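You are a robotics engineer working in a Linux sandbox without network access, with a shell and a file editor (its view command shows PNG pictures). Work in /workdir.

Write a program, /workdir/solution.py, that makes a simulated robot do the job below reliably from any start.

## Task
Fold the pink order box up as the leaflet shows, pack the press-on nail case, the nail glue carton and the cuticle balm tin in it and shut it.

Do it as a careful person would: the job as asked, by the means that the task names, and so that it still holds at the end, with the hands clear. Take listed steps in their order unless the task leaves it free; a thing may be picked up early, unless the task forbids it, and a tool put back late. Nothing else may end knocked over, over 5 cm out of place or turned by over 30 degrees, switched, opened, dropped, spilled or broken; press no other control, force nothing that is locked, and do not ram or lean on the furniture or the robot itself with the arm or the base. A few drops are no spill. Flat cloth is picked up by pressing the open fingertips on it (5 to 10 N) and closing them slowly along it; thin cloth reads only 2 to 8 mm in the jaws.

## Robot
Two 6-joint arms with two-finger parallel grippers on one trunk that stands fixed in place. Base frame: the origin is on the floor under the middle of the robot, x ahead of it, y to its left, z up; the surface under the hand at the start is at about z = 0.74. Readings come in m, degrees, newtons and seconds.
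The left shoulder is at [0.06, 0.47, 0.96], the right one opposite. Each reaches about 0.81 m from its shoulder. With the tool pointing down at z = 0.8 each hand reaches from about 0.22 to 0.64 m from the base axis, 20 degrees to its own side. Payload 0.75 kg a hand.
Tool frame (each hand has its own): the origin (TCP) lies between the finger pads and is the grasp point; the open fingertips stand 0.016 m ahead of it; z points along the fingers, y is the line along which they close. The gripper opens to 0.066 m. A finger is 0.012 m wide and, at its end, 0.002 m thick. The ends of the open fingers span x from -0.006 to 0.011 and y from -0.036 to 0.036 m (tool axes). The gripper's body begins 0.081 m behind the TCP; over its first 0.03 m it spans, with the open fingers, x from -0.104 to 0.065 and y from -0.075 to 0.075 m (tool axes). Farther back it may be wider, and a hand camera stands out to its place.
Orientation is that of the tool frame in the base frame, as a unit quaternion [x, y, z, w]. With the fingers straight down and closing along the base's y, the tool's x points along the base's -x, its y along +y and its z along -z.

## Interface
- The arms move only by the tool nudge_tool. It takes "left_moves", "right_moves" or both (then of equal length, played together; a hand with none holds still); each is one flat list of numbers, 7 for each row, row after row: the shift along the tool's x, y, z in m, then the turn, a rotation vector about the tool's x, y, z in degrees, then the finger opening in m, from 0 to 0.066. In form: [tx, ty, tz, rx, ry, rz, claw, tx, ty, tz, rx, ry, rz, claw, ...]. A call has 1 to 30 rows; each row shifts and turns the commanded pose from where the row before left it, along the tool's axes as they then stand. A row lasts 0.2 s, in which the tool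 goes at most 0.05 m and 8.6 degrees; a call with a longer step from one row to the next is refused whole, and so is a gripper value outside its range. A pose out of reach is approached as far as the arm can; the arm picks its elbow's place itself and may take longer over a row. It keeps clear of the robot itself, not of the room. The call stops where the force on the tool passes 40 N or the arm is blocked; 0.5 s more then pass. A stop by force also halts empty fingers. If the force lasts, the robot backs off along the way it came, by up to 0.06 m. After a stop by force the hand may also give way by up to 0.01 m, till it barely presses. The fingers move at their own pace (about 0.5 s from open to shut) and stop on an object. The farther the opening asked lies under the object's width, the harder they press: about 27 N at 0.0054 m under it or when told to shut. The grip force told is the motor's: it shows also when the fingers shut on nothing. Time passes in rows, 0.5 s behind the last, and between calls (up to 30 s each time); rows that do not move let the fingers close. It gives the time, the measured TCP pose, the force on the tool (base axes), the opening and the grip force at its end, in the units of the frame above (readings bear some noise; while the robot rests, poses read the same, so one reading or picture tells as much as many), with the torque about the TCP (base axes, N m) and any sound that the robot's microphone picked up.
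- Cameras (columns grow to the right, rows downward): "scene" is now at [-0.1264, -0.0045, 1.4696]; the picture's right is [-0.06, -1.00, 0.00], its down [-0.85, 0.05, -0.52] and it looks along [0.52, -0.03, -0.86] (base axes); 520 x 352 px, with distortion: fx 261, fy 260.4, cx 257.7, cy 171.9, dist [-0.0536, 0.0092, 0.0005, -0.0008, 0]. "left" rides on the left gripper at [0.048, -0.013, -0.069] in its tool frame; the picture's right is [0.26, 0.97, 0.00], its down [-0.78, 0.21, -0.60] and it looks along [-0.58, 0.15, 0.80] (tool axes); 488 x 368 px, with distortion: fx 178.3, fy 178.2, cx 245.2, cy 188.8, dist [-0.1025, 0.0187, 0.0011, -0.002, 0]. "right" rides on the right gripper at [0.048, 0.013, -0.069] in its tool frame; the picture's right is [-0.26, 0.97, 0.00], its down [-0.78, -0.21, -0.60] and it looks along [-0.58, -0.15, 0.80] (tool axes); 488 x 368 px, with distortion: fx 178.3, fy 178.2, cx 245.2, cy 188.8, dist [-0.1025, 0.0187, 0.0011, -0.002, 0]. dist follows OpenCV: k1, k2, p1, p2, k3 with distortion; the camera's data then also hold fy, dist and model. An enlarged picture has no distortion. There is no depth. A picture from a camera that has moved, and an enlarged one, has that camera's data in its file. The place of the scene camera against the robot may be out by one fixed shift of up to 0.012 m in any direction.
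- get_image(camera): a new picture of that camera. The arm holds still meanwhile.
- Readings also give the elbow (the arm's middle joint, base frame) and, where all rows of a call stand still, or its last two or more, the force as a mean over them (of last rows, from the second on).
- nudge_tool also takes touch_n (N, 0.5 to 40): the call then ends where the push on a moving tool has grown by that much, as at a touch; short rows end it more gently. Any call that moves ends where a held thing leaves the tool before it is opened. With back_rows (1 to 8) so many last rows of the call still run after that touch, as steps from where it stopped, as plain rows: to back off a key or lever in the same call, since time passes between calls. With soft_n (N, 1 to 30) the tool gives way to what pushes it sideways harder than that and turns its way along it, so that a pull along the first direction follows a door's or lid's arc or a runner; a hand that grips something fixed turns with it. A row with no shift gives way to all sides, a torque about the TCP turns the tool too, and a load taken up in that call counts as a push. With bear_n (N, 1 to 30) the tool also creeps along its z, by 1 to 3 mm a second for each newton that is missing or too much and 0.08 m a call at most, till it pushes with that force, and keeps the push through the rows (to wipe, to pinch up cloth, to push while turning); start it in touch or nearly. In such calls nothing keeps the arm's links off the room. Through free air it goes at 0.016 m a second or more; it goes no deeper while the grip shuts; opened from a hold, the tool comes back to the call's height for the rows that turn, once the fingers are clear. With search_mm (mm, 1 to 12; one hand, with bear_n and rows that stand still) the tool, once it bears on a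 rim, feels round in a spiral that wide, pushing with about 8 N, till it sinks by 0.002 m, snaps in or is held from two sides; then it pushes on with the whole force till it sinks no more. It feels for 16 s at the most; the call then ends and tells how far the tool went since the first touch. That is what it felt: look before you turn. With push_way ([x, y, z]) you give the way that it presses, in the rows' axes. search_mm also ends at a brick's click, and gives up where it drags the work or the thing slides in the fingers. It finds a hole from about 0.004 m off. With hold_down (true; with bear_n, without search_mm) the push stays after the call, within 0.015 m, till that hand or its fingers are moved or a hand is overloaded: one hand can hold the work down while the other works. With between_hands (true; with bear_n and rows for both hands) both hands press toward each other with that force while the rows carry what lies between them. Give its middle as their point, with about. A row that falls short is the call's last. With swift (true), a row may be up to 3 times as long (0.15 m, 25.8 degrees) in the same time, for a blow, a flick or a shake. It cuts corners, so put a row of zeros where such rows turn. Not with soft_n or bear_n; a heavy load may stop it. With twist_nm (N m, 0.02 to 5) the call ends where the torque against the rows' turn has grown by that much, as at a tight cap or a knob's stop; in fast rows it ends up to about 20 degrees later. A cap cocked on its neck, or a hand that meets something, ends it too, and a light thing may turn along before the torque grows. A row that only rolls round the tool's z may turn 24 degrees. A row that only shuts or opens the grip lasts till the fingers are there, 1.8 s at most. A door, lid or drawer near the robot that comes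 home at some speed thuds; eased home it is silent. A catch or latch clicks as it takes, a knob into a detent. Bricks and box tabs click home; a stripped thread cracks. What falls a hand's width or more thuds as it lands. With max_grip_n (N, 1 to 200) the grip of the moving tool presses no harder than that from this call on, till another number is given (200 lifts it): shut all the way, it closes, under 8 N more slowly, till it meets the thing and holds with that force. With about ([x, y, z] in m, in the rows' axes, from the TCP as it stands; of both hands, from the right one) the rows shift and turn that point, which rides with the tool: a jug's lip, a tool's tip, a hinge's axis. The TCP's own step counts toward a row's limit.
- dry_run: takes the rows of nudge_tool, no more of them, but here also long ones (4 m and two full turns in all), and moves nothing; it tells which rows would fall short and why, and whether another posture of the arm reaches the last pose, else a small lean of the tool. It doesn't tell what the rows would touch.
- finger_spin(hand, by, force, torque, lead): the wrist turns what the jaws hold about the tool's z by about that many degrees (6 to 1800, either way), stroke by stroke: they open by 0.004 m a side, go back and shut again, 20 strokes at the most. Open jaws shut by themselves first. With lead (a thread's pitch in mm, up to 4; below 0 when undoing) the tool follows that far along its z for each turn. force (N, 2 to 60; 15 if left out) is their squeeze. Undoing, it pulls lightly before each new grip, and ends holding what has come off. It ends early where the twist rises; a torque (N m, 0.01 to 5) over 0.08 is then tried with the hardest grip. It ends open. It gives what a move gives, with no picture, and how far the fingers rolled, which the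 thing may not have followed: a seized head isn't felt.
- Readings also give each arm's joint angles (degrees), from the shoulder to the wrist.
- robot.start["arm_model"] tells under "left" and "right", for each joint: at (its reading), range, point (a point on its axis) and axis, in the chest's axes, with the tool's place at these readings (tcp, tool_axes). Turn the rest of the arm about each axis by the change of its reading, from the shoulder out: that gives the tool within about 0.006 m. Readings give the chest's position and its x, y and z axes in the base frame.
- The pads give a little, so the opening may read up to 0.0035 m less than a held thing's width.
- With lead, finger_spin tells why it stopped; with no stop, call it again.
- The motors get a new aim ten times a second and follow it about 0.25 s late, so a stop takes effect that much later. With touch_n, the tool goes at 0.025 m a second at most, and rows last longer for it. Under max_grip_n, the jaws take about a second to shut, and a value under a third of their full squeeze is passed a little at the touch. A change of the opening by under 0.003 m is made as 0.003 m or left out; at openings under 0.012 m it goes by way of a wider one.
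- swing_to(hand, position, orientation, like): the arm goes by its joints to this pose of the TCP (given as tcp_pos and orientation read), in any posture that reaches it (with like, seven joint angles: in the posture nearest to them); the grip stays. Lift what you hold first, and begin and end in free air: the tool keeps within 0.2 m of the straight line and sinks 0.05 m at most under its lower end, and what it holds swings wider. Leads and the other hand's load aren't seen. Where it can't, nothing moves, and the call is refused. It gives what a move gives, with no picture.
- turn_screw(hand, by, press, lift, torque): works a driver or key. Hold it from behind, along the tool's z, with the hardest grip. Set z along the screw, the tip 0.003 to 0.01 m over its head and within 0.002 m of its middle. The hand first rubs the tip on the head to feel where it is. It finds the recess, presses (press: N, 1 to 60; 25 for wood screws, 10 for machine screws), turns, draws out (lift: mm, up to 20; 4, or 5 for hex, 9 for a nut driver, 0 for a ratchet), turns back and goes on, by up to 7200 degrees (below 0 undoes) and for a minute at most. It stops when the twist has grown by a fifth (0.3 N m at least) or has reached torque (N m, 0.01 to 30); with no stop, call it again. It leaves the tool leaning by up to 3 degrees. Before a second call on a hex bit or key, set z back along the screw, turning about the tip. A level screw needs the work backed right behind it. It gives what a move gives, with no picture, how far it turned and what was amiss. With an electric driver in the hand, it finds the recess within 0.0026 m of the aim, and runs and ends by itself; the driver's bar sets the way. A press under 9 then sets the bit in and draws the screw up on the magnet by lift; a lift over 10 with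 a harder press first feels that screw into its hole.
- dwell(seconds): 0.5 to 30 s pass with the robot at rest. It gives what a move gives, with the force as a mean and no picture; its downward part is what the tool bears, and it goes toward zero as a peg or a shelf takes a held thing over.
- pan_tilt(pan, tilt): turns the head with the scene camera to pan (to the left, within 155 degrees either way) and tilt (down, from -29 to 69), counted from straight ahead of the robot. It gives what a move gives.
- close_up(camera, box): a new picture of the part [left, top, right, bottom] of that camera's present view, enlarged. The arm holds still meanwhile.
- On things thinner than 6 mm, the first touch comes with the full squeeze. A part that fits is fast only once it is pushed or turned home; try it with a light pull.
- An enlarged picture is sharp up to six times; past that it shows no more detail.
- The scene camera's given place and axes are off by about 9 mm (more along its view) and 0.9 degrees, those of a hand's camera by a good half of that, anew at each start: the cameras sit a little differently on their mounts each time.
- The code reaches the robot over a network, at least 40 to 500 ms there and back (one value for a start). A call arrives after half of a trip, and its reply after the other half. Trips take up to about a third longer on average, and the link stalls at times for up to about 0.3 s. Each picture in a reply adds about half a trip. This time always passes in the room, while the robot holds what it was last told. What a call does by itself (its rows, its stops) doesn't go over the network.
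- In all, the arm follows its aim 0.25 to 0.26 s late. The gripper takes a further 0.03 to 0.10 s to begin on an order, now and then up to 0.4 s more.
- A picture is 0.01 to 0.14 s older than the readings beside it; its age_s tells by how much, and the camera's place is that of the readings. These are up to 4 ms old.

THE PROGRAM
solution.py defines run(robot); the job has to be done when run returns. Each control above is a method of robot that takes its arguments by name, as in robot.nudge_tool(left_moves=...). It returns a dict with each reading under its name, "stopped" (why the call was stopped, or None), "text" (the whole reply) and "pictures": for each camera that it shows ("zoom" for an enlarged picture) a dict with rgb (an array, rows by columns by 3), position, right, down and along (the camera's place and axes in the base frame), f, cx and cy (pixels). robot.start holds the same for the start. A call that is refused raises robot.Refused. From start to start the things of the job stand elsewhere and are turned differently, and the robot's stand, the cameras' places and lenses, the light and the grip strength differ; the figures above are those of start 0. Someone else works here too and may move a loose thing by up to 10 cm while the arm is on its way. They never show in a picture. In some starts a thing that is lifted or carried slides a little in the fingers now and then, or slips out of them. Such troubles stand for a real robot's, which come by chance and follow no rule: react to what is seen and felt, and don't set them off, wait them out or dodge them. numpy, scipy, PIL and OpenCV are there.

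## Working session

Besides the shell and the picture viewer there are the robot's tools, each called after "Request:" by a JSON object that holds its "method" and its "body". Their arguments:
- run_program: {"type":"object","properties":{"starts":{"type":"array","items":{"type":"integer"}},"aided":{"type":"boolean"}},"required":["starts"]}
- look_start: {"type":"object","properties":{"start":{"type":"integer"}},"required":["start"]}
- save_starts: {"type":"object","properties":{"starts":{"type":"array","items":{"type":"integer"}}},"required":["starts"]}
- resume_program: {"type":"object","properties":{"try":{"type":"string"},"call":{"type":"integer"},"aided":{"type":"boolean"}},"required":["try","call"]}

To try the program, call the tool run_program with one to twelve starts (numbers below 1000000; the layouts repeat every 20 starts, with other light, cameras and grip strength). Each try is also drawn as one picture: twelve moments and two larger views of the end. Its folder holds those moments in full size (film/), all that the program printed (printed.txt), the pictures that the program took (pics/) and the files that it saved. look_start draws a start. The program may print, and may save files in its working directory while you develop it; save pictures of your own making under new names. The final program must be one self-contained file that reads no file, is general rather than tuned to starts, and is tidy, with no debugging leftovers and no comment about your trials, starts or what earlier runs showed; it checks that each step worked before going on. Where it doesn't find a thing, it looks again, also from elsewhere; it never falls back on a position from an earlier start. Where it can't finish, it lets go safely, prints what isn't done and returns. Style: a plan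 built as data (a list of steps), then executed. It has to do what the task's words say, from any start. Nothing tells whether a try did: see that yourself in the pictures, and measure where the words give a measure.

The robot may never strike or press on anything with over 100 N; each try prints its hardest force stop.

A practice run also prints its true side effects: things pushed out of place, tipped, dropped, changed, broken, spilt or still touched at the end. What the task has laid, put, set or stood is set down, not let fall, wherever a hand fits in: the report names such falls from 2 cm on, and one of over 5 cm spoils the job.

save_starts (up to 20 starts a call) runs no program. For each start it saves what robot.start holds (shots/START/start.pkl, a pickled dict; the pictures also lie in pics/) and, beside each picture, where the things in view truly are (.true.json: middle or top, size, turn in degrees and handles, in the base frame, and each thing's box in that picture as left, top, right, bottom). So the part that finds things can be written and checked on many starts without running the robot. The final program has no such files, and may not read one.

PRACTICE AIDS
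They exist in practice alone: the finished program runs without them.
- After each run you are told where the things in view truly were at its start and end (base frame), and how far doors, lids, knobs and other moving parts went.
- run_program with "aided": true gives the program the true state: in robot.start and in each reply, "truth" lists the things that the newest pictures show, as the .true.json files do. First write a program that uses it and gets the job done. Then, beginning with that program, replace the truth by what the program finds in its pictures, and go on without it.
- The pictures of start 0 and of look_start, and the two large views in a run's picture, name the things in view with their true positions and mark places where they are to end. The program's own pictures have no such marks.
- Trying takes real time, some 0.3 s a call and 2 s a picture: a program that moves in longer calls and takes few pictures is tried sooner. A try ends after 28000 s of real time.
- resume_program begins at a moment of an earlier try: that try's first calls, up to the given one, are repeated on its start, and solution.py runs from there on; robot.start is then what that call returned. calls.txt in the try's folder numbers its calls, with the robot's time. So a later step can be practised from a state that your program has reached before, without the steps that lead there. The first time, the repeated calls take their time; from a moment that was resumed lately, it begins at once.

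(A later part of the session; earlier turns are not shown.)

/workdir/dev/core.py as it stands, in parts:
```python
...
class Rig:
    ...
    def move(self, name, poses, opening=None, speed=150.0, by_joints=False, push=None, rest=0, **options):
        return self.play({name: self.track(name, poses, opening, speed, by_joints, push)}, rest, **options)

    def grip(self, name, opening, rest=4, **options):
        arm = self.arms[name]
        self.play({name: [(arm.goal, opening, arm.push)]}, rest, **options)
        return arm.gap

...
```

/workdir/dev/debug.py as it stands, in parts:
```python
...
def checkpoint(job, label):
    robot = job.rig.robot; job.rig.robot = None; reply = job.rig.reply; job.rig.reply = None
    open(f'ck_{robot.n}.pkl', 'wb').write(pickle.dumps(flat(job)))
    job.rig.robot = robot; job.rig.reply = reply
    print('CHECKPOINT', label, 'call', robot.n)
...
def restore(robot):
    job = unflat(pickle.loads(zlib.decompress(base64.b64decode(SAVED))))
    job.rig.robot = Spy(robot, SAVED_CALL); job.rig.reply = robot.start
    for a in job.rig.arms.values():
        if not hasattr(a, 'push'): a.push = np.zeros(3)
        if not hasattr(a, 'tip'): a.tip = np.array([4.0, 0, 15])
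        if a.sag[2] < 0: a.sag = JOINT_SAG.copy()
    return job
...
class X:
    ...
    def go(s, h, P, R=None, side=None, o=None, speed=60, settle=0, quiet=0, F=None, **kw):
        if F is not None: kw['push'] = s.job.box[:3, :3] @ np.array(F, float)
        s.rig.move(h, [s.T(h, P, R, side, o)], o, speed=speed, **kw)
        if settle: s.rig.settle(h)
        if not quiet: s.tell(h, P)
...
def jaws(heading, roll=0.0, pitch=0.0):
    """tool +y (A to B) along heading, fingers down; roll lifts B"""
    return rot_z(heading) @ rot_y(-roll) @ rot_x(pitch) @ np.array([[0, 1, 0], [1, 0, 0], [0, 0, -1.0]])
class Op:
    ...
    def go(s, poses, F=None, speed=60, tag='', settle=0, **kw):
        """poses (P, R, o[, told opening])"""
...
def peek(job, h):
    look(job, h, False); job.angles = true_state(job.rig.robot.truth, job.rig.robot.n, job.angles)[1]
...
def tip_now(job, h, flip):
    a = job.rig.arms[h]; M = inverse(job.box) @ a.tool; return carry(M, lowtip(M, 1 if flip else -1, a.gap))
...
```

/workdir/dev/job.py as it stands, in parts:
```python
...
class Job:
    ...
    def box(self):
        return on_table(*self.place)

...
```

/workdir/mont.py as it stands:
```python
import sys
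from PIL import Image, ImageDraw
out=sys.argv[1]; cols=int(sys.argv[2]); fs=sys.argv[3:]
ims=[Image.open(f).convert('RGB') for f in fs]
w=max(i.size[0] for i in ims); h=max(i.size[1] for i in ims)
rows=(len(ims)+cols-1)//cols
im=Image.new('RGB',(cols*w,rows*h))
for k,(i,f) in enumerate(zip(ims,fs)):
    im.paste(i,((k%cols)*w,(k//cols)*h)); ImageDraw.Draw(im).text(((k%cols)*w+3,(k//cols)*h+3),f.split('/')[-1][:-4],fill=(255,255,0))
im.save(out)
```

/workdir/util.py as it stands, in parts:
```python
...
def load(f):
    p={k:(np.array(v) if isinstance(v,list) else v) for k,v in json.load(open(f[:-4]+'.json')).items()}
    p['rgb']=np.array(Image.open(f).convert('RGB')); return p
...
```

```bash
cd /workdir && cat dev/vision.py
```

```text
# ---------------------------------------------------------------- the blank

CARD = 3.0
SIDE_X, WALL_Y, EAR_Y, WALL = 81.5, 66.6, 63.2, 47.1


def _panels():
    """name: (parent, point on the crease, crease axis, outline, which outline edges are cut), all lying flat."""
    def both(half):
        return half + [(-x, y) for x, y in half[::-1]]

    panels = {
        "base": (None, (0, 0), (1, 0), both([(81.5, -66.6), (81.5, 66.6)]), "----"),
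        "front": ("base", (0, -66.6), (-1, 0), both([(81.5, -113.6), (81.5, -66.6)]), "c-c-"),
        "top": ("front", (0, -113.6), (-1, 0), both([(78.6, -120.4), (78.6, -113.6)]), "c-c-"),
        "inner": ("top", (0, -120.4), (-1, 0),
                  both([(27, -163.8), (29, -166.9), (60, -166.9), (62, -163.8), (76.1, -163.8), (78.6, -120.4)]), "ccccc-cccccc"),
        "back": ("base", (0, 66.6), (1, 0), both([(81.5, 66.6), (81.5, 113.7)]), "c-c-"),
        "lid": ("back", (0, 113.7), (1, 0), both([(77, 113.7), (77, 236.5)]), "----"),
        "flap": ("lid", (0, 236.5), (1, 0), both([(71.2, 236.5), (60.8, 274.9)]), "ccc-")}
    for hand, s in (("left", -1), ("right", 1)):
        for name, parent, at, axis, outline, cuts in (
                ("side", "base", (81.5, 0), (0, -s), [(81.5, -63.2), (128.7, -63.2), (128.7, 63.2), (81.5, 63.2)], "-c--"),
                ("front ear", hand + " side", (0, -63.2), (-1, 0),
                 [(83.2, -121.8), (117, -121.8), (126.8, -101), (126.8, -63.2), (83.2, -63.2)], "ccc-c"),
                ("back ear", hand + " side", (0, 63.2), (1, 0),
                 [(83.2, 63.2), (126.6, 63.2), (126.6, 98), (117, 116.5), (83.2, 116.5)], "-cccc"),
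                ("wing", "lid", (77, 0), (0, -s),
                 [(77, 119), (87, 122.5), (97, 131.6), (108, 148), (115.6, 163), (115.6, 215.2), (77, 229.3)], "cccccc-")):
            panels[f"{hand} {name}"] = (parent, (s * at[0], at[1]), axis, [(s * x, y) for x, y in outline], cuts)
    return panels


PANELS = _panels()
CREASES = [name for name in PANELS if name != "base"]


def panel_poses(angles):
    """For each panel the motion that takes it from the flat blank to where it is."""
    poses = {"base": np.eye(4)}
    for name in CREASES:
        parent, at, axis = PANELS[name][:3]
        R = rot_vec(np.array([*axis, 0.0]) * angles.get(name, 0.0))
        at = np.array([*at, CARD / 2])
        poses[name] = poses[parent] @ pose(at - R @ at, R)
    return poses


def edge_samples(name, step, kinds="c"):
    """Points along a panel's edges, with the outward normal of each."""
    outline, cuts = np.array(PANELS[name][3], float), PANELS[name][4]
    points, normals = [], []
    for a, b, cut in zip(outline, np.roll(outline, -1, 0), cuts):
        length = np.linalg.norm(b - a)
        if cut not in kinds or length < 8:
            continue
        along = (b - a) / length
        normal = np.array([along[1], -along[0]])
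        normal *= np.sign(normal @ (a - outline.mean(0)))
        count = max(1, int((length - 4) / step))
        for u in (np.arange(count) + 0.5) / count:
            points.append([*(a + along * (2 + u * (length - 4))), CARD])
            normals.append([*normal, 0])
    return np.array(points).reshape(-1, 3), np.array(normals).reshape(-1, 3)


def in_blank(points):
    found = np.zeros(len(points), bool)
    for panel in PANELS.values():
        outline = np.array(panel[3], np.float32)
        found |= [cv2.pointPolygonTest(outline, (float(x), float(y)), False) >= 0 for x, y in points[:, :2]]
    return found


def _flat_outline():
    points, normals = (np.vstack(part) for part in zip(*(edge_samples(name, 6) for name in PANELS)))
    free = ~(in_blank(points + 4 * normals) | in_blank(points + 9 * normals))
    return points[free], normals[free]


FLAT_POINTS, FLAT_NORMALS = _flat_outline()


def on_table(x, y, yaw):
    return pose([x, y, TABLE_Z], rot_z(yaw))


# ---------------------------------------------------------------- pictures

class Picture:
    """One picture with its lens. Camera poses have x to the right, y down and z along the view."""

    def __init__(self, data):
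        self.rgb = np.asarray(data["rgb"])
        self.focal = np.array([data["f"], data.get("fy", data["f"])], float)
        self.centre = np.array([data["cx"], data["cy"]], float)
        self.dist = np.array(data.get("dist", np.zeros(5)), float)
        axes = np.stack([data["right"], data["down"], data["along"]], 1)
        self.given = pose(np.array(data["position"]) * 1000, Rotation.from_matrix(axes).as_matrix())
        self.camera = self.given

    @property
    def grey(self):
        return self.rgb.astype(np.float32).mean(2)

    @property
    def magenta(self):
        return self.rgb.astype(np.float32) @ np.array([1, -2, 1], np.float32)

    def project(self, points, camera=None):
        """Pixels of the points, and which of them lie in the picture."""
        d = carry(inverse(self.camera if camera is None else camera), points)
        x, y = np.moveaxis(d[..., :2] / np.maximum(d[..., 2:], 0.1), -1, 0)
        k1, k2, p1, p2, _ = self.dist
        r2 = x * x + y * y
        gain = 1 + k1 * np.minimum(r2, 4) + k2 * np.minimum(r2, 4) ** 2
        uv = np.stack([x * gain + 2 * p1 * x * y + p2 * (r2 + 2 * x * x), y * gain + p1 * (r2 + 2 * y * y) + 2 * p2 * x * y], -1)
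        uv = uv * self.focal + self.centre
        size = np.array(self.rgb.shape[1::-1])
        return uv, (d[..., 2] > 10) & (r2 < 4) & np.all((uv > 3) & (uv < size - 4), -1)

    def top_view(self, xs, ys, z, frame=np.eye(4)):
        """The level plane at height z of the frame, as an array [x, y]; black where it is not in the picture."""
        X, Y = np.meshgrid(xs, ys, indexing="ij")
        uv, seen = self.project(carry(frame, np.stack([X, Y, np.full(X.shape, float(z))], -1)))
        uv = np.clip(uv, -9, 9999).astype(np.float32)
        return cv2.remap(self.rgb, uv[..., 0], uv[..., 1], cv2.INTER_LINEAR).astype(np.float32) * seen[..., None]

    def profiles(self, layers, points, along, outward, reach):
        """Cuts through the layers across the picture of each edge point, at half-pixel steps."""
        uv, seen = self.project(points)
        t = self.project(points + 0.5 * along)[0] - uv
        t /= np.linalg.norm(t, axis=1)[:, None] + 1e-9
        n = np.stack([t[:, 1], -t[:, 0]], 1)
        n *= np.where(np.sum((self.project(points + 0.5 * outward)[0] - uv) * n, 1) < 0, -1, 1)[:, None]
        steps = np.arange(-reach - 4, reach + 4.01, 0.5)
        grid = uv[:, None, None] + steps[:, None, None] * n[:, None, None] + np.array([-1.5, 0, 1.5])[:, None] * t[:, None, None]
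        cuts = [map_coordinates(layer, [grid[..., 1], grid[..., 0]], order=1, mode="nearest").mean(2) for layer in layers]
        return uv, n, seen, cuts


def shifted(cuts, by):
    return cuts[:, 8 + by:cuts.shape[1] - 8 + by]


def drop(cuts):
    return shifted(cuts, -2) - shifted(cuts, 2) + 0.5 * (shifted(cuts, -1) - shifted(cuts, 1))


def best_step(score, allowed):
    """Offset in pixels and height of the highest allowed peak of each row."""
    peak = np.zeros_like(allowed)
    peak[:, 1:-1] = (score[:, 1:-1] >= score[:, :-2]) & (score[:, 1:-1] >= score[:, 2:])
    height = np.where(peak & allowed, score, 0)
    rows, k = np.arange(len(score)), np.clip(height.argmax(1), 1, score.shape[1] - 2)
    a, b, c = score[rows, k - 1], score[rows, k], score[rows, k + 1]
    fine = np.clip(0.5 * (a - c) / np.minimum(a - 2 * b + c, -1e-3), -1, 1)
    return (k + fine - (score.shape[1] - 1) / 2) / 2, height.max(1)


def pink_edges(picture, points, outward, reach):
    """Where pink ends against something that is not the robot, near each point of a flat outline."""
    uv, n, seen, (m, v) = picture.profiles((picture.magenta, picture.grey), points, np.cross(outward, [0, 0, 1]), outward, reach)
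    inside = shifted(m, -6)
    allowed = (shifted(v, 8) > 0.35 * shifted(v, -8)) & (inside > 0.1 * shifted(v, -6)) & (inside > 15) & (shifted(m, 6) < 0.45 * inside)
    offset, height = best_step(drop(m), allowed)
    return seen & (height > 12), uv + offset[:, None] * n, n


def pink_mask(view):
    grey = view.mean(2)
    return (view @ np.array([1, -2, 1], np.float32) > np.minimum(0.18 * grey, 22)) & (grey > 60) & (view[..., 0] > view[..., 2])


def find_flat_blank(picture, near=None):
    """Rough place of the flat blank and the share of it that was seen, by trying its outline at every turn."""
    step, half = 4.0, 76
    if near is None:
        xs, ys, yaws = np.arange(-200, 1100, step), np.arange(-950, 950, step), np.arange(-180, 180, 3.0)
    else:
        around = np.arange(-half - 14, half + 15) * step
        xs, ys, yaws = near[0] + around, near[1] + around, near[2] + np.arange(-8, 9, 2.0)
    view = picture.top_view(xs, ys, TABLE_Z + CARD)
    votes = np.where(pink_mask(view), 1, np.where(view.mean(2) > 70, -1, 0)).astype(np.float32)
    place, share = near, 0.0
    for yaw in yaws:
        shape = np.zeros((2 * half + 1,) * 2, np.uint8)
        for panel in PANELS.values():
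            corners = np.array(panel[3]) @ rot_z(yaw)[:2, :2].T / step + half
            cv2.fillPoly(shape, [np.round(corners[:, ::-1] * 16).astype(np.int32)], 1, shift=4)
        rim = cv2.dilate(shape, np.ones((9, 9), np.uint8)) - shape
        score = cv2.matchTemplate(votes, shape.astype(np.float32) - rim, cv2.TM_CCORR)
        i, j = np.unravel_index(score.argmax(), score.shape)
        if score[i, j] / shape.sum() > share:
            place, share = np.array([xs[i + half], ys[j + half], yaw]), score[i, j] / shape.sum()
    return place, share


# ---------------------------------------------------------------- calibration

FINGER = np.array([[-0.9, -0.15, 15.5], [9.0, -0.15, 15.5], [-0.9, 1.3, 15.5], [9.0, 1.3, 15.5],
                   [-11.9, 2.9, -15], [15.3, 2.9, -15], [-11.9, 14.05, -15], [15.3, 14.05, -15]])


def finger_edges(picture, mount, gap, reach):
    """The outline of both fingertips in a hand's picture: tool points, where they are seen and the normals there."""
    points, along, outward = [], [], []
    for side in (-1, 1):
        corners = (FINGER + [0, gap / 2, 0]) * [1, side, 1]
        d = carry(inverse(mount), corners)
        hull = list(cv2.convexHull((1000 * d[:, :2] / d[:, 2:]).astype(np.float32), returnPoints=False).ravel())
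        for a, b in zip(hull, hull[1:] + hull[:1]):
            if (a, b).count(5) or min(a, b) >= 4 or abs(a - b) == 2:
                continue
            for u in np.linspace(0.15, 0.85, 8 if max(a, b) >= 4 else 3):
                points.append(corners[a] + u * (corners[b] - corners[a]))
                along.append((corners[b] - corners[a]) / 30)
                outward.append((points[-1] - corners.mean(0)) / 10)
    points, camera = np.array(points), picture.camera
    picture.camera = mount
    uv, n, seen, (v,) = picture.profiles((picture.grey,), points, np.array(along), np.array(outward), reach)
    picture.camera = camera
    offset, height = best_step(-drop(v), (shifted(v, -6) < 0.6 * shifted(v, 6)) & (shifted(v, 6) > 60))
    found = seen & (height > 30)
    return points[found], (uv + offset[:, None] * n)[found], n[found]


def robust_fit(residuals, start, scale):
    return least_squares(residuals, start, loss="soft_l1" if scale > 1 else "cauchy", f_scale=scale, max_nfev=25, x_scale="jac").x


def place_camera(picture, place, reaches=(14, 10, 6, 3, 2)):
    """Refine a picture's camera pose against the flat blank; returns the edges that agree with it."""
    blank = on_table(*place)
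    picture.camera = blank @ inverse(on_table(*find_flat_blank(picture, place)[0])) @ picture.camera
    points, outward = carry(blank, FLAT_POINTS), FLAT_NORMALS @ blank[:3, :3].T
    first, x = picture.camera, np.zeros(6)
    for reach in reaches:
        found, seen_at, n = pink_edges(picture, points, outward, reach)

        def misses(x):
            return np.sum((picture.project(points[found], nudged(first, x))[0] - seen_at[found]) * n[found], 1)

        x = robust_fit(lambda x: np.r_[misses(x), x / [10, 10, 10, 3, 3, 3]], x, max(0.4, reach / 8))
        picture.camera = nudged(first, x)
    keep = np.abs(misses(x)) < 1
    return FLAT_POINTS[found][keep], seen_at[found][keep], n[found][keep]


def calibrate(arms, place, scene_views, hand_views):
    """Fit the blank's place, the joint offsets and all camera mounts to the views of the flat blank.

    scene_views holds (picture, edges), hand_views (hand, joints, picture, edges, finger edges).
    Returns the blank's place, the scene camera's correction and the median miss of each hand view in pixels."""
    spread = np.r_[[30, 30, 5], [7, 7, 12, 0.6, 0.6, 0.6], np.tile([1, 0.7, 0.7, 2.5, 1.5, 3, 6, 6, 8, 0.35, 0.35, 0.35], 2)]
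    part = {"left": slice(9, 21), "right": slice(21, 33)}

    def across(picture, camera, points, seen_at, n):
        return np.sum((picture.project(points, camera)[0] - seen_at) * n, 1)

    def misses(x):
        blank = on_table(*(place + x[:3]))
        out = [across(picture, nudged(picture.given, x[3:9]), carry(blank, edges[0]), *edges[1:]) for picture, edges in scene_views]
        for k, (name, q, picture, edges, fingers) in enumerate(hand_views):
            own = x[part[name]]
            mount = nudged(CAMERA_MOUNT[name], own[6:])
            camera = arms[name].fk(q + own[:6] + x[33 + 6 * k:39 + 6 * k]) @ mount
            out.append(np.r_[across(picture, camera, carry(blank, edges[0]), *edges[1:]), across(picture, mount, *fingers)])
        return out

    spread = np.r_[spread, np.tile([0.06, 0.1, 0.1, 0.15, 0.15, 0.15], len(hand_views))]
    x = np.zeros(len(spread))
    for scale in (6, 3, 1, 0.5, 0.5):
        r = np.concatenate(misses(x))
        J = np.stack([(np.concatenate(misses(x + 0.01 * e)) - r) / 0.01 for e in np.eye(len(x))], 1)
        weight = 1 / (1 + (r / scale) ** 2) if scale < 6 else np.ones(len(r))
        x -= np.linalg.solve(J.T @ (J * weight[:, None]) + np.diag(spread ** -2.0), J.T @ (r * weight) + x / spread ** 2)
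    for name, arm in arms.items():
        arm.offset, arm.mount = x[part[name]][:6], nudged(CAMERA_MOUNT[name], x[part[name]][6:])
    return place + x[:3], x[3:9], x[33:].reshape(-1, 6), [np.median(np.abs(r)) for r in misses(x)]
```

```bash
cd /workdir && cat dev/job.py dev/space.py build.py e.py t.py; ls runs/040_start5 runs/040_start5/pics | head -60
```

```text
# ---------------------------------------------------------------- the job

PARK = {"left": pose([300, 400, 1010], aim(0, 0)), "right": pose([290, -400, 1020], aim(0, 0))}
CRUISE_Z = 900.0


class Job:
    def __init__(self, robot):
        self.rig = Rig(robot)
        self.place = None
        self.angles = dict.fromkeys(CREASES, 0.0)
        self.scene_fix = np.zeros(6)

    @property
    def box(self):
        return on_table(*self.place)

    def scene(self, box=None):
        robot = self.rig.robot
        reply = robot.get_image(camera="scene") if box is None else robot.close_up(camera="scene", box=[int(v) for v in box])
        picture = Picture(next(iter(reply["pictures"].values())))
        picture.camera = nudged(picture.given, self.scene_fix)
        return picture

    def zoom_on(self, points, margin=6):
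        uv = self.overview.project(points)[0]
        size = np.array(self.overview.rgb.shape[1::-1])
        span = min(1.0, np.max((np.ptp(uv, axis=0) + 2 * margin) / size))
        half = max(span, 1 / 6) * size / 2
        middle = np.clip((uv.min(0) + uv.max(0)) / 2, half, size - half)
        return self.scene(np.round(np.r_[middle - half, middle + half]))

    def hand_picture(self, name):
        arm = self.rig.arms[name]
        picture = Picture(self.rig.robot.get_image(camera=name)["pictures"][name])
        picture.camera = arm.tool @ arm.mount
        return picture

    def park(self, name):
        arm = self.rig.arms[name]
        self.rig.move(name, [PARK[name]], OPEN, speed=220, by_joints=True)

    def find_blank(self):
        for name in HANDS:
            self.park(name)
            self.rig.read(self.rig.robot.swing_to(hand=name, position=list(PARK[name][:3, 3] / 1000), orientation=[0, 1, 0, 0]))
            arm = self.rig.arms[name]
            arm.told, arm.goal, arm.lead = PARK[name], arm.ik(PARK[name]), np.zeros(6)
        self.rig.robot.pan_tilt(pan=0, tilt=56)
        self.overview = self.scene()
        self.place, share = find_flat_blank(self.overview)

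    def survey_poses(self, name, count=6):
        """Poses over the blank that tell most about the arm's errors."""
        arm, rng = self.rig.arms[name], np.random.default_rng(0)
        lens = Picture(self.rig.robot.start["pictures"][name])
        points = carry(self.box, FLAT_POINTS[::3])
        choices = []
        for _ in range(6000):
            q = np.r_[0, 0, 0, rng.uniform(-50, 50), rng.uniform(25, 110), rng.uniform(-130, 130)]
            wrist = carry(self.box, rng.uniform([-300, -300, 150], [300, 200, 340]))
            q[:3] = arm.ik(pose(wrist + [0, 0, WRIST_TO_TCP]))[:3]
            T = arm.fk(q)
            hand = carry(T, hand_points(OPEN))
            if arm.slack(q) < 4 or hand[:, 2].min() < TABLE_Z + 60 or plate_gap(hand) < 35 or T[2, 2] > -0.5:
                continue
            if carry(inverse(self.box), hand)[:, 1].max() > 230:
                continue
            uv, seen = lens.project(points, T @ arm.mount)
            seen &= (uv[:, 1] < 0.5 * lens.rgb.shape[0]) | (np.abs(uv[:, 0] - lens.centre[0]) < 50)
            if seen.mean() > 0.45 and np.linalg.norm(T[:3, 3] - self.box[:3, 3]) < 260:
                J = [inverse(T) @ arm.fk(q + e) for e in np.eye(6)]
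                J = np.array([np.r_[d[:3, 3], 3 * turn_of(d[:3, :3])] for d in J]).T
                J = np.hstack([J, np.eye(6)[:, 3:] * 3, np.vstack([T[:2, :3].T, np.zeros((3, 2))])])
                choices.append((q, seen.mean() * J.T @ J))
            if len(choices) == 150:
                break
        known, chosen = np.eye(11), []
        for _ in range(min(count, len(choices))):
            q, gain = choices.pop(int(np.argmax([np.linalg.slogdet(known + gain)[1] for _, gain in choices])))
            known = known + gain
            chosen.append(q)
        return [arm.fk(q) for q in sorted(chosen, key=lambda q: q[5])]

    def hop(self, name, T, opening=None, height=CRUISE_Z):
        arm = self.rig.arms[name]
        qa, qb = arm.goal + arm.offset, arm.ik(T)
        way = []
        for t in (0.25, 0.5, 0.75):
            M = arm.fk(qa + (qb - qa) * t)
            M[2, 3] += max(0, TABLE_Z + 70 - carry(M, hand_points(OPEN))[:, 2].min())
            way.append(M if arm.slack(arm.joints_for(M)) > 0 else arm.fk(qa + (qb - qa) * t))
        return self.rig.move(name, way + [T], opening, speed=220, by_joints=True, rest=2)

    def calibrate(self):
        close = self.zoom_on(carry(self.box, FLAT_POINTS))
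        scene_views = [(close, place_camera(close, self.place))]
        hand_views = []
        for name in HANDS:
            arm = self.rig.arms[name]
            for k, T in enumerate(self.survey_poses(name)):
                self.hop(name, T, (OPEN, 45.0)[k % 2])
                self.rig.read(self.rig.robot.dwell(seconds=1.0))
                picture = self.hand_picture(name)
                hand_views.append((name, arm.q, arm.gap, picture, place_camera(picture, self.place)))
            self.hop(name, PARK[name], OPEN)
        place = self.place
        for reach in (0, 5, 2):
            views = [(name, q, picture, edges, finger_edges(picture, self.rig.arms[name].mount, gap, reach or 20) if reach else (np.zeros((0, 3)), np.zeros((0, 2)), np.zeros((0, 2))))
                     for name, q, gap, picture, edges in hand_views]
            self.place, self.scene_fix, play, misses = calibrate(self.rig.arms, place, scene_views, views)
            print('cal', reach, self.place, self.scene_fix, np.array(misses))
            for arm in self.rig.arms.values(): print('   ', arm.offset, arm.mount[:3, 3], turn_of(inverse(CAMERA_MOUNT[arm.name])[:3, :3] @ arm.mount[:3, :3]))
        print([(len(v[3][0]), len(v[4][0])) for v in views]); print('play rms', play.std(0))
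        self.overview.camera = nudged(self.overview.given, self.scene_fix)
# ---------------------------------------------------------------- room for the hands

PLATE_X, PLATE_TOP = 180.0, 836.0
TIP = np.array([4.0, 0.0, 15.5])


def hand_blocks(opening):
    """The gripper as blocks [(low, high) along x, y, z] in its own axes."""
    blocks = [((-30, 26), (-75, 75), (-100, -76)), ((-28, 26), (-28, 28), (-225, -100)), ((-114, -60), (-22, 22), (-138, -95)),
              ((-60, -28), (-14, 14), (-135, -112)), ((26, 66), (-24, 24), (-90, -68))]
    for xs, thick, zs in (((-4, 11), 5, (4, 15.5)), ((-10, 15), 12, (-15, 4)), ((-20, 18), 21, (-45, -15)), ((-25, 22), 26, (-81, -45))):
        blocks += [(xs, (opening / 2, opening / 2 + thick), zs), (xs, (-opening / 2 - thick, -opening / 2), zs)]
    return np.array(blocks, float)


def hand_points(opening, step=45.0):
    """Points on the edges of the gripper's blocks."""
    points = []
    for block in hand_blocks(opening):
        ticks = [np.linspace(low, high, 2 + int((high - low) / step)) for low, high in block]
        points += [(x, y, z) for x in ticks[0] for y in ticks[1] for z in ticks[2]]
    return np.array(points)


def block_gap(points, block):
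    """Distance of each point from a block; negative inside."""
    d = np.abs(points - block.mean(1)) - np.ptp(block, axis=1) / 2
    return np.linalg.norm(np.maximum(d, 0), axis=-1) + np.minimum(d.max(-1), 0)


def _shut_hand_field():
    grid = np.stack(np.meshgrid(*(np.arange(low, low + 330, 4.0) for low in FIELD_CORNER), indexing="ij"), -1)
    return np.min([block_gap(grid, block) for block in hand_blocks(0.0)], 0).astype(np.float32)


FIELD_CORNER = np.array([-180.0, -164.0, -270.0])
SHUT_HAND_FIELD = _shut_hand_field()


def shut_hand_gap(poses, points):
    """For each pose of a shut hand, its distance from the nearest of the points."""
    poses, points = poses.astype(np.float32), np.asarray(points, np.float32)
    local = (points - poses[:, None, :3, 3]) @ poses[:, :3, :3]
    cell = np.clip((local - FIELD_CORNER.astype(np.float32)) / 4 + 0.5, 0, len(SHUT_HAND_FIELD) - 1).astype(np.int16)
    return SHUT_HAND_FIELD[cell[..., 0], cell[..., 1], cell[..., 2]].min(1)


def plate_gap(points):
    """Distance of the nearest point from the robot's own plate."""
    return np.min(np.maximum(points[..., 0] - PLATE_X, points[..., 2] - PLATE_TOP), -1)
"""build.py exp.py [run_dir call] : glue dev files + experiment (+ saved state) into solution.py"""
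import sys,base64,zlib,os
parts=[f for f in ('dev/core.py','dev/vision.py','dev/space.py','dev/job.py') if os.path.exists(f)]
s='\n\n'.join(open(f).read() for f in parts)+open('dev/debug.py').read()
if len(sys.argv)>2:
    s+=f"SAVED_CALL={sys.argv[3]}\nSAVED='"+base64.b64encode(zlib.compress(open(f'runs/{sys.argv[2]}/ck_{sys.argv[3]}.pkl','rb').read())).decode()+"'\n"
open('solution.py','w').write(s+open(sys.argv[1]).read())
def run(robot):
    job=restore(robot); job.angles['left front ear']=-13.4
    carry_box(job,'right',-1,[(328,-165,-145),(345,-163,-172)]); away(job,'right'); look(job)
    twist_ear(job,'right',1,1,[(x,y) for x in (-50,0) for y in (-150,-100,-40)],156)
    twist_ear(job,'right',-1,1,[(x,y) for x in (50,0) for y in (-150,-100,-40)],156)
    twist_ear(job,'right',1,-1,[(x,y) for x in (-50,-25) for y in (-150,-135)],156)
    twist_ear(job,'right',-1,-1,[(x,y) for x in (50,25) for y in (-150,-135)],156)
    carry_box(job,'right',-1,[(325,-135,-165),(310,-112,-158)]); away(job,'right'); look(job)
    checkpoint(job,'ears'); print(job.angles)
    front(job)
exec(open('solution.py').read().split('def run(robot)')[0])
class R: 
    start=None; Refused=Exception
job=restore(R)
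a=job.rig.arms['left']; print(a.q,a.goal,a.sag,a.offset,a.lead)
Rr=aim(0,0,120); T=job.box@pose(np.r_[0,-150,11.]-Rr@TIP,Rr); q=a.joints_for(T); print(q, a.ik(a.fk(q)))
runs/040_start5:
calls.txt
ck_364.pkl
ck_396.pkl
ck_400.pkl
ck_414.pkl
film
film.png
pics
printed.txt
solution.py

runs/040_start5/pics:
297_zoom.json
297_zoom.png
312_zoom.json
312_zoom.png
336_zoom.json
336_zoom.png
361_zoom.json
361_zoom.png
386_zoom.json
386_zoom.png
408_zoom.json
408_zoom.png
425_zoom.json
425_zoom.png
444_left.json
444_left.png
446_left.json
446_left.png
450_left.json
450_left.png
452_left.json
452_left.png
458_left.json
458_left.png
461_left.json
461_left.png
463_left.json
463_left.png
465_left.json
465_left.png
467_left.json
467_left.png
469_left.json
469_left.png
471_left.json
471_left.png
473_left.json
473_left.png
475_left.json
475_left.png
477_left.json
477_left.png
```

View /workdir/start0/pics/000_scene.png

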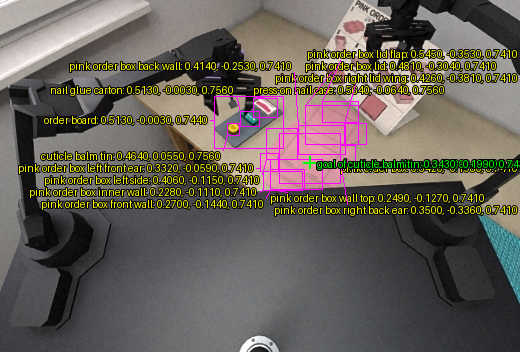

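```bash
cd /workdir && tail -60 runs/040_start5/printed.txt; python3 mont.py v/a.png 3 runs/040_start5/pics/{467,469,471,473,475,477}_left.png
```

```text
 [-102.  106.]]
   hold ((0, -150), 0, 0, 120) slack,other,walls,plate,low [13. 56. 60. 67. 86.]
  hold err [ 0.1 -1.8  0.7] rot [-0.1 -0.1 -0.1] F [ 3. -8. 23.] gap 0.0
  top err [-1.9  2.6  0.4] rot [ 0.2 -0.2 -0. ] F [8. 4. 3.] gap 1.8
   SEE 303 scene box [0.353, -0.166, 0.742] -172.0 tilt 0; left back ear 90.3
   moved [-0.7  1.6] -0.1 now [ 346.9 -165.4 -172. ]
right front ear [[-97.   7.]
 [ 27.  -0.]]
   hold ((-50, -150), 60, 25, 210) slack,other,walls,plate,low [ 15.  28.  36. 146.  55.]
  hold err [-0.2 -0.2  2.9] rot [ 0.4 -0.2 -0. ] F [-0. -1. 26.] gap 0.0
  top err [-2.2  2.3 -0.9] rot [ 0.3 -0.   0.4] F [-6. -4. -2.] gap 1.8
   SEE 327 scene box [0.354, -0.167, 0.742] -172.0 tilt 0; right side 86.8; right front ear 90.6
   moved [-0.1  1. ] -0.1 now [ 347.2 -166.3 -172.1]
left front ear [[-103.   91.]
 [  14.  144.]]
   hold ((50, -150), 80, 32, 180) slack,other,walls,plate,low [ 9. 29. 82. 23. 34.]
  hold err [0.5 2.1 3.2] rot [ 0.6 -0.2 -0.3] F [ 2. -9. 29.] gap 0.0
  top err [-1.   3.6 -0.8] rot [ 0.6 -0.1 -0.5] F [7. 6. 1.] gap 1.8
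   SEE 347 scene box [0.357, -0.169, 0.742] -171.0 tilt 0; left front ear 88.7
   moved [-3.1  2.8] 0.5 now [ 350.7 -168.6 -171.6]
   pick (0, 1) [ 25. 169.  90.]
  pinch [-82.3  -1.3  23.5] err [-0.9 -1.3  0.4] F [-5. -2.  5.] gap 1.8
   SEE 364 scene box [0.317, -0.113, 0.742] -158.0 tilt 0
   moved [0.1 0.7] -0.4 now [ 310.2 -112.7 -158.4]
CHECKPOINT ears call 364
{'front': -0.2, 'top': -0.0, 'inner': -0.0, 'back': -0.1, 'lid': 0.2, 'flap': 0.0, 'left side': 86.2, 'left front ear': 88.7, 'left back ear': 90.2, 'left wing': 0.1, 'right side': 86.8, 'right front ear': 90.6, 'right back ear': 89.9, 'right wing': 0.1}
   work (-8, 1) [ 6. 19.]
   hold ((0, 35), 280, 38, 330) slack,other,walls,plate,low [ 8. 14.  6. 75. 28.]
  hold err [0.5 0.8 2.8] rot [0.  0.2 0.3] F [10.  7. 34.] gap 0.0
  down err [0.3 2.4 1. ] rot [ 0.4  0.1 -0.4] F [ 0. -9.  7.] gap 66.0
  edge err [0.1 0.9 0.1] rot [ 0.1  0.2 -0. ] F [  1. -16.   4.] gap 59.8
  lifted err [-0.1 -1.4 -4.3] rot [-0.   0.1  0.2] F [  1. -17.   2.] gap 59.8
   SEE 382 left box [0.319, -0.112, 0.741] -158.0 tilt 0; inner wall 18.7; wall top 19.7
   SEE 384 left front wall 0.6; inner wall 5.7; wall top 6.2
  c1 err [-1.4 -1.  -0.6] rot [ 0.1  0.2 -0. ] F [  1. -16.   2.] gap 66.0
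   SEE 388 left box [0.321, -0.113, 0.741] -157.0 tilt 0; front wall 23.5; inner wall 27.2; wall top 47.6
  c2 err [-1.9 -1.5 -1.6] rot [-0.2  0.1  0.1] F [  2. -19.   2.] gap 66.0
   SEE 390 left front wall 18.8; inner wall 23.9; wall top 91.6
   SEE 395 left front wall 8.3; inner wall 11.6; wall top 55.0
CHECKPOINT curled call 396
  s1 err [-1.3 -4.2 -7.6] rot [-1.3 -0.4  0.4] F [-1. -3. -2.] gap 66.0
   SEE 398 left box [0.322, -0.113, 0.741] -157.0 tilt 0; front wall 30.3
  s2 err [-2.5  3.8 -0.9] rot [ 0.6 -0.1  0.6] F [-1.  1. -2.] gap 66.0
   SEE 400 left right front ear 92.6; front wall 90.6; left front ear 92.9
CHECKPOINT front up call 400
  r1 err [-2.4  4.2 -0.6] rot [0.5 0.1 0.6] F [-2.  6. -6.] gap 44.2
   SEE 402 left right front ear 95.7; left front ear 94.8; wall top 56.6
  r2 err [-2.5  3.8  4.4] rot [ 0.9 -0.2  0.3] F [  1. -20.  10.] gap 41.9
   SEE 404 left right front ear 100.5; left front ear 99.2; inner wall 12.7; wall top 66.9
  r4 err [-1.9  2.5 -3.9] rot [0.6 0.2 0. ] F [  0. -13.   5.] gap 35.0
   SEE 406 left right side 89.6; left side 89.6; right front ear 92.0; front wall 89.6; left front ear 92.0; inner wall 37.9; wall top 92.6
   # 407 ['stopped in row 4 (left hand): the held thing left the tool; the commanded pose is now the measured one']
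  r6 err [0. 0. 0.] rot [0. 0. 0.] F [-2. 14.  1.] gap 25.1
   SEE 408 left box [0.322, -0.112, 0.741] -157.0 tilt 0; right side 90.3; left side 90.3; front wall 90.5; inner wall 53.6; wall top 97.5
  r8 err [-1.2  4.2  6.2] rot [ 1.  -0.1 -0.4] F [-2. 17. -2.] gap 19.1
   SEE 410 left box [0.32, -0.109, 0.742] -157.0 tilt 0; right front ear 89.5; front wall 88.7; left front ear 89.5; inner wall 62.9; wall top 96.1
19.099999999999998
   SEE 412 left inner wall 64.1; wall top 95.2
   SEE 414 left box [0.32, -0.109, 0.741] -157.0 tilt 0; inner wall 57.4
CHECKPOINT rolled call 414
```

View /workdir/v/a.png

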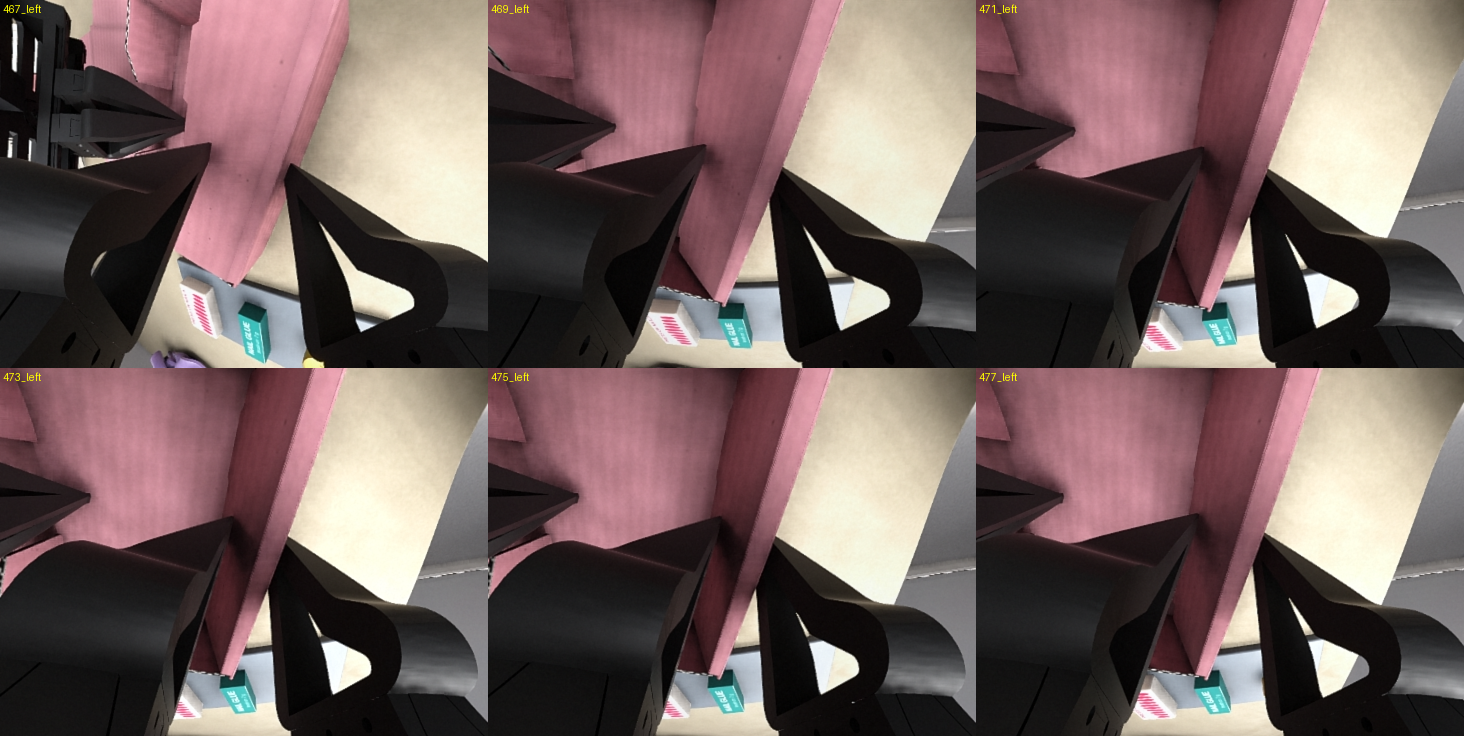

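```bash
cd /workdir && python3 -c "
import json
d=json.load(open('shots/5/pics/000_scene.true.json')) if __import__('os').path.exists('shots/5/pics/000_scene.true.json') else None
import glob; print(glob.glob('shots/5/*')+glob.glob('shots/5/pics/*'))
for t in d['things']: print(t)
"
```

```text
['shots/5/start.pkl', 'shots/5/pics', 'shots/5/pics/000_scene.png', 'shots/5/pics/000_left.json', 'shots/5/pics/000_left.png', 'shots/5/pics/000_scene.json', 'shots/5/pics/000_scene.true.json', 'shots/5/pics/000_right.true.json', 'shots/5/pics/000_right.png', 'shots/5/pics/000_left.true.json', 'shots/5/pics/000_right.json']
{'name': 'pink order box', 'centre': [0.327, -0.139, 0.741], 'size': [0.163, 0.133, 0.003], 'yaw': -146.0, 'tilt': 0, 'foot_top_z': [0.74, 0.743], 'box': [272, 202, 334, 258]}
{'name': 'press-on nail case', 'centre': [0.509, -0.004, 0.756], 'size': [0.08, 0.045, 0.017], 'yaw': -132.0, 'tilt': 0, 'foot_top_z': [0.748, 0.765], 'box': [251, 171, 275, 191]}
{'name': 'pink order box inside', 'top': [0.328, -0.14, 0.743], 'size': [0.136, 0.096], 'yaw': -146.0}
{'name': 'nail glue carton', 'centre': [0.45, 0.05, 0.756], 'size': [0.07, 0.026, 0.017], 'yaw': -132.0, 'tilt': 0, 'foot_top_z': [0.748, 0.765], 'box': [238, 184, 257, 202]}
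{'name': 'cuticle balm tin', 'centre': [0.394, 0.1, 0.756], 'size': [0.042, 0.042, 0.017], 'yaw': -132.0, 'tilt': 0, 'foot_top_z': [0.748, 0.765], 'box': [226, 198, 238, 211]}
{'name': 'pink order box left front ear', 'centre': [0.362, -0.003, 0.741], 'handles': [[0.341, 0.01, 0.741]], 'moves': 'turns', 'axis': [0.83, 0.56, 0.0], 'pivot': [0.379, -0.027, 0.741], 'now': -0.0, 'shut_open': [90.0, 0.0], 'box': [251, 208, 272, 225]}
{'name': 'order board', 'centre': [0.45, 0.05, 0.744], 'size': [0.12, 0.24, 0.008], 'yaw': -132.0, 'tilt': 0, 'foot_top_z': [0.74, 0.748], 'box': [211, 168, 282, 226]}
{'name': 'pink order box back wall', 'centre': [0.378, -0.214, 0.741], 'moves': 'turns', 'axis': [-0.83, -0.56, 0.0], 'pivot': [0.364, -0.194, 0.741], 'now': -0.0, 'shut_open': [90.0, 0.0], 'box': [304, 197, 345, 237]}
{'name': 'pink order box right side', 'centre': [0.24, -0.198, 0.741], 'moves': 'turns', 'axis': [-0.56, 0.83, 0.0], 'pivot': [0.259, -0.185, 0.741], 'now': -0.0, 'shut_open': [90.0, 0.0], 'box': [303, 238, 344, 260]}
{'name': 'pink order box front wall', 'centre': [0.276, -0.064, 0.741], 'moves': 'turns', 'axis': [0.83, 0.56, 0.0], 'pivot': [0.289, -0.084, 0.741], 'now': -0.0, 'shut_open': [90.0, 0.0], 'box': [259, 219, 302, 259]}
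{'name': 'pink order box inner wall', 'centre': [0.246, -0.02, 0.741], 'handles': [[0.238, -0.008, 0.741]], 'moves': 'turns', 'axis': [0.83, 0.56, 0.0], 'pivot': [0.259, -0.039, 0.741], 'now': 0.0, 'shut_open': [90.0, 0.0], 'box': [247, 227, 281, 258]}
{'name': 'pink order box left side', 'centre': [0.414, -0.08, 0.741], 'moves': 'turns', 'axis': [0.56, -0.83, 0.0], 'pivot': [0.394, -0.093, 0.741], 'now': -0.0, 'shut_open': [90.0, 0.0], 'box': [266, 193, 302, 218]}
{'name': 'pink order box wall top', 'centre': [0.261, -0.042, 0.741], 'moves': 'turns', 'axis': [0.83, 0.56, 0.0], 'pivot': [0.263, -0.045, 0.741], 'now': -0.0, 'shut_open': [90.0, 0.0], 'box': [259, 225, 283, 258]}
{'name': 'pink order box right back ear', 'centre': [0.29, -0.272, 0.741], 'handles': [[0.305, -0.286, 0.741]], 'moves': 'turns', 'axis': [-0.83, -0.56, 0.0], 'pivot': [0.275, -0.251, 0.741], 'now': 0.0, 'shut_open': [90.0, 0.0], 'box': [334, 231, 353, 249]}
{'name': 'pink order box right front ear', 'centre': [0.188, -0.121, 0.741], 'handles': [[0.179, -0.1, 0.741]], 'moves': 'turns', 'axis': [0.83, 0.56, 0.0], 'pivot': [0.204, -0.146, 0.741], 'now': -0.0, 'shut_open': [90.0, 0.0]}
{'name': 'pink order box left back ear', 'centre': [0.464, -0.154, 0.741], 'handles': [[0.467, -0.176, 0.741]], 'moves': 'turns', 'axis': [-0.83, -0.56, 0.0], 'pivot': [0.45, -0.132, 0.741], 'now': 0.0, 'shut_open': [90.0, 0.0], 'box': [295, 190, 313, 201]}
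```

```bash
cd /workdir && cat > e.py <<'EOF'
def run(robot):
    job=restore(robot); h='left'; p,f=-8,1; rig=job.rig
    def W(rows): return [(np.array([0,r[0],r[1]]),jaws(90,r[2],p),r[3],np.array([0,*(r[4:] or (0,0))],float)) for r in rows]
    a=rig.arms['right']; rig.move('right',[a.target],push=job.box[:3,:3]@[0,0,-15])
    go(job,h,f,W([(-70,22,0,44),(-70,9,0,44)]),tag='low',settle=1); print(tip_now(job,h,f)); peek(job,h)
    go(job,h,f,W([(-68.5,9,0,o) for o in (38,32,26,20,14,9)]),tag='sq',speed=30,rest=3); print(tip_now(job,h,f)); peek(job,h)
    rig.grip(h,0); print(rig.arms[h].gap); peek(job,h)
    if job.angles['inner']<80:
        go(job,h,f,W([(-68.5,9,r,0) for r in (3,6,9,12,15)]),tag='roll',speed=30,rest=3); peek(job,h)
        go(job,h,f,W([(-68.5,9,r,0) for r in (10,5,0)]),tag='roll',speed=30,rest=3); peek(job,h)
    rig.grip(h,30); peek(job,h)
    checkpoint(job,'pinched')
EOF
python3 build.py e.py 040_start5 414
```

```text
(no output)
```

Request:
{"method": "resume_program", "body": {"try": "040_start5", "call": 414, "aided": true}}

```text
start 5: the program ran to its end; ended at 970 s after 10 calls; force stops 0; side effects: order box front is still touched; order box inner is still touched; picture: runs/041_start5/film.png
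truly, at the start (base frame, m): pink order box middle [0.327, -0.139, 0.741], turned -146.0 degrees; press-on nail case middle [0.509, -0.004, 0.756], turned -132.0 degrees; pink order box inside top [0.328, -0.14, 0.743], turned -146.0 degrees; nail glue carton middle [0.45, 0.05, 0.756], turned -132.0 degrees; cuticle balm tin middle [0.394, 0.1, 0.756], turned -132.0 degrees; pink order box left front ear middle [0.362, -0.003, 0.741], turned to -0.0 degrees (shut 90.0, open 0.0); order board middle [0.45, 0.05, 0.744], turned -132.0 degrees; pink order box back wall middle [0.378, -0.214, 0.741], turned to -0.0 degrees (shut 90.0, open 0.0); pink order box right side middle [0.24, -0.198, 0.741], turned to -0.0 degrees (shut 90.0, open 0.0); pink order box front wall middle [0.276, -0.064, 0.741], turned to -0.0 degrees (shut 90.0, open 0.0); pink order box inner wall middle [0.246, -0.02, 0.741], turned to 0.0 degrees (shut 90.0, open 0.0); pink order box left side middle [0.414, -0.08, 0.741], turned to -0.0 degrees (shut 90.0, open 0.0); pink order box wall top middle [0.261, -0.042, 0.741], turned to -0.0 degrees (shut 90.0, open 0.0); pink order box right back ear middle [0.29, -0.272, 0.741], turned to 0.0 degrees (shut 90.0, open 0.0); pink order box right front ear middle [0.188, -0.121, 0.741], turned to -0.0 degrees (shut 90.0, open 0.0); pink order box left back ear middle [0.464, -0.154, 0.741], turned to 0.0 degrees (shut 90.0, open 0.0)
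truly, at the end (base frame, m): pink order box middle [0.317, -0.105, 0.741], turned -158.0 degrees; press-on nail case middle [0.509, -0.004, 0.756], turned -132.0 degrees; pink order box inside top [0.318, -0.107, 0.743], turned -158.0 degrees; nail glue carton middle [0.45, 0.05, 0.756], turned -132.0 degrees; cuticle balm tin middle [0.394, 0.1, 0.756], turned -132.0 degrees; pink order box inner wall middle [0.298, -0.058, 0.771], turned to 84.2 degrees (shut 90.0, open 0.0); pink order box front wall middle [0.291, -0.042, 0.765], turned to 87.1 degrees (shut 90.0, open 0.0); pink order box wall top middle [0.292, -0.044, 0.79], turned to 68.3 degrees (shut 90.0, open 0.0); pink order box back wall middle [0.352, -0.188, 0.742], turned to 0.0 degrees (shut 90.0, open 0.0); pink order box left back ear middle [0.392, -0.143, 0.765], turned to 89.4 degrees (shut 90.0, open 0.0); pink order box right back ear middle [0.291, -0.184, 0.765], turned to 89.9 degrees (shut 90.0, open 0.0); pink order box right side middle [0.242, -0.136, 0.765], turned to 90.3 degrees (shut 90.0, open 0.0); pink order box left side middle [0.393, -0.074, 0.765], turned to 89.5 degrees (shut 90.0, open 0.0); pink order box lid middle [0.384, -0.267, 0.741], turned to -0.0 degrees (shut 90.0, open 0.0); pink order box left lid wing middle [0.472, -0.234, 0.742], turned to 0.1 degrees (shut 90.0, open 0.0); pink order box right lid wing middle [0.298, -0.306, 0.742], turned to 0.1 degrees (shut 90.0, open 0.0)
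truly, parts that move: pink order box left front ear turns from 90 (shut) to 0 (open) degrees: -0 at the start, -13.4 to 150.5 on the way, 89.4 at the end; pink order box back wall turns from 90 (shut) to 0 (open) degrees: -0 at the start, -0.4 to 0.2 on the way, 0 at the end; pink order box right side turns from 90 (shut) to 0 (open) degrees: -0 at the start, -0 to 92.6 on the way, 90.3 at the end; pink order box front wall turns from 90 (shut) to 0 (open) degrees: -0 at the start, -1.2 to 90.9 on the way, 87.1 at the end; pink order box inner wall turns from 90 (shut) to 0 (open) degrees: 0 at the start, 0 to 110.1 on the way, 84.2 at the end; pink order box left side turns from 90 (shut) to 0 (open) degrees: -0 at the start, -0 to 90.3 on the way, 89.5 at the end; pink order box wall top turns from 90 (shut) to 0 (open) degrees: -0 at the start, -0.2 to 97.5 on the way, 68.3 at the end; pink order box right back ear turns from 90 (shut) to 0 (open) degrees: 0 at the start, -33.7 to 153.6 on the way, 89.9 at the end
   # 417 ['stopped in row 1 (left hand): the held thing left the tool; the commanded pose is now the measured one']
  low err [0. 0. 0.] rot [0. 0. 0.] F [-1. 10.  1.] gap 43.0
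[ -1.01 -68.34  16.49]
   SEE 418 left box [0.321, -0.109, 0.741] -156.0 tilt 0; inner wall 47.3; front wall 89.7; wall top 84.4; right front ear 90.1; right back ear 89.9; left front ear 89.6; left back ear 90.2; right side 90.3; left side 89.0
   # 419 ['stopped in row 10 (left hand): the held thing left the tool; the commanded pose is now the measured one']
  sq err [0. 0. 0.] rot [0. 0. 0.] F [ 1. -3. -0.] gap 8.3
[  0.39 -66.43   4.11]
   SEE 420 left box [0.32, -0.111, 0.742] -157.0 tilt 0; inner wall 110.1; wall top 70.1; left side 89.6
8.3
   SEE 422 left box [0.32, -0.112, 0.742] -157.0 tilt 0
   SEE 424 left box [0.317, -0.105, 0.741] -158.0 tilt 0; inner wall 84.2; front wall 87.1; wall top 68.3; right front ear 89.5; left back ear 89.4
CHECKPOINT pinched call 424
```

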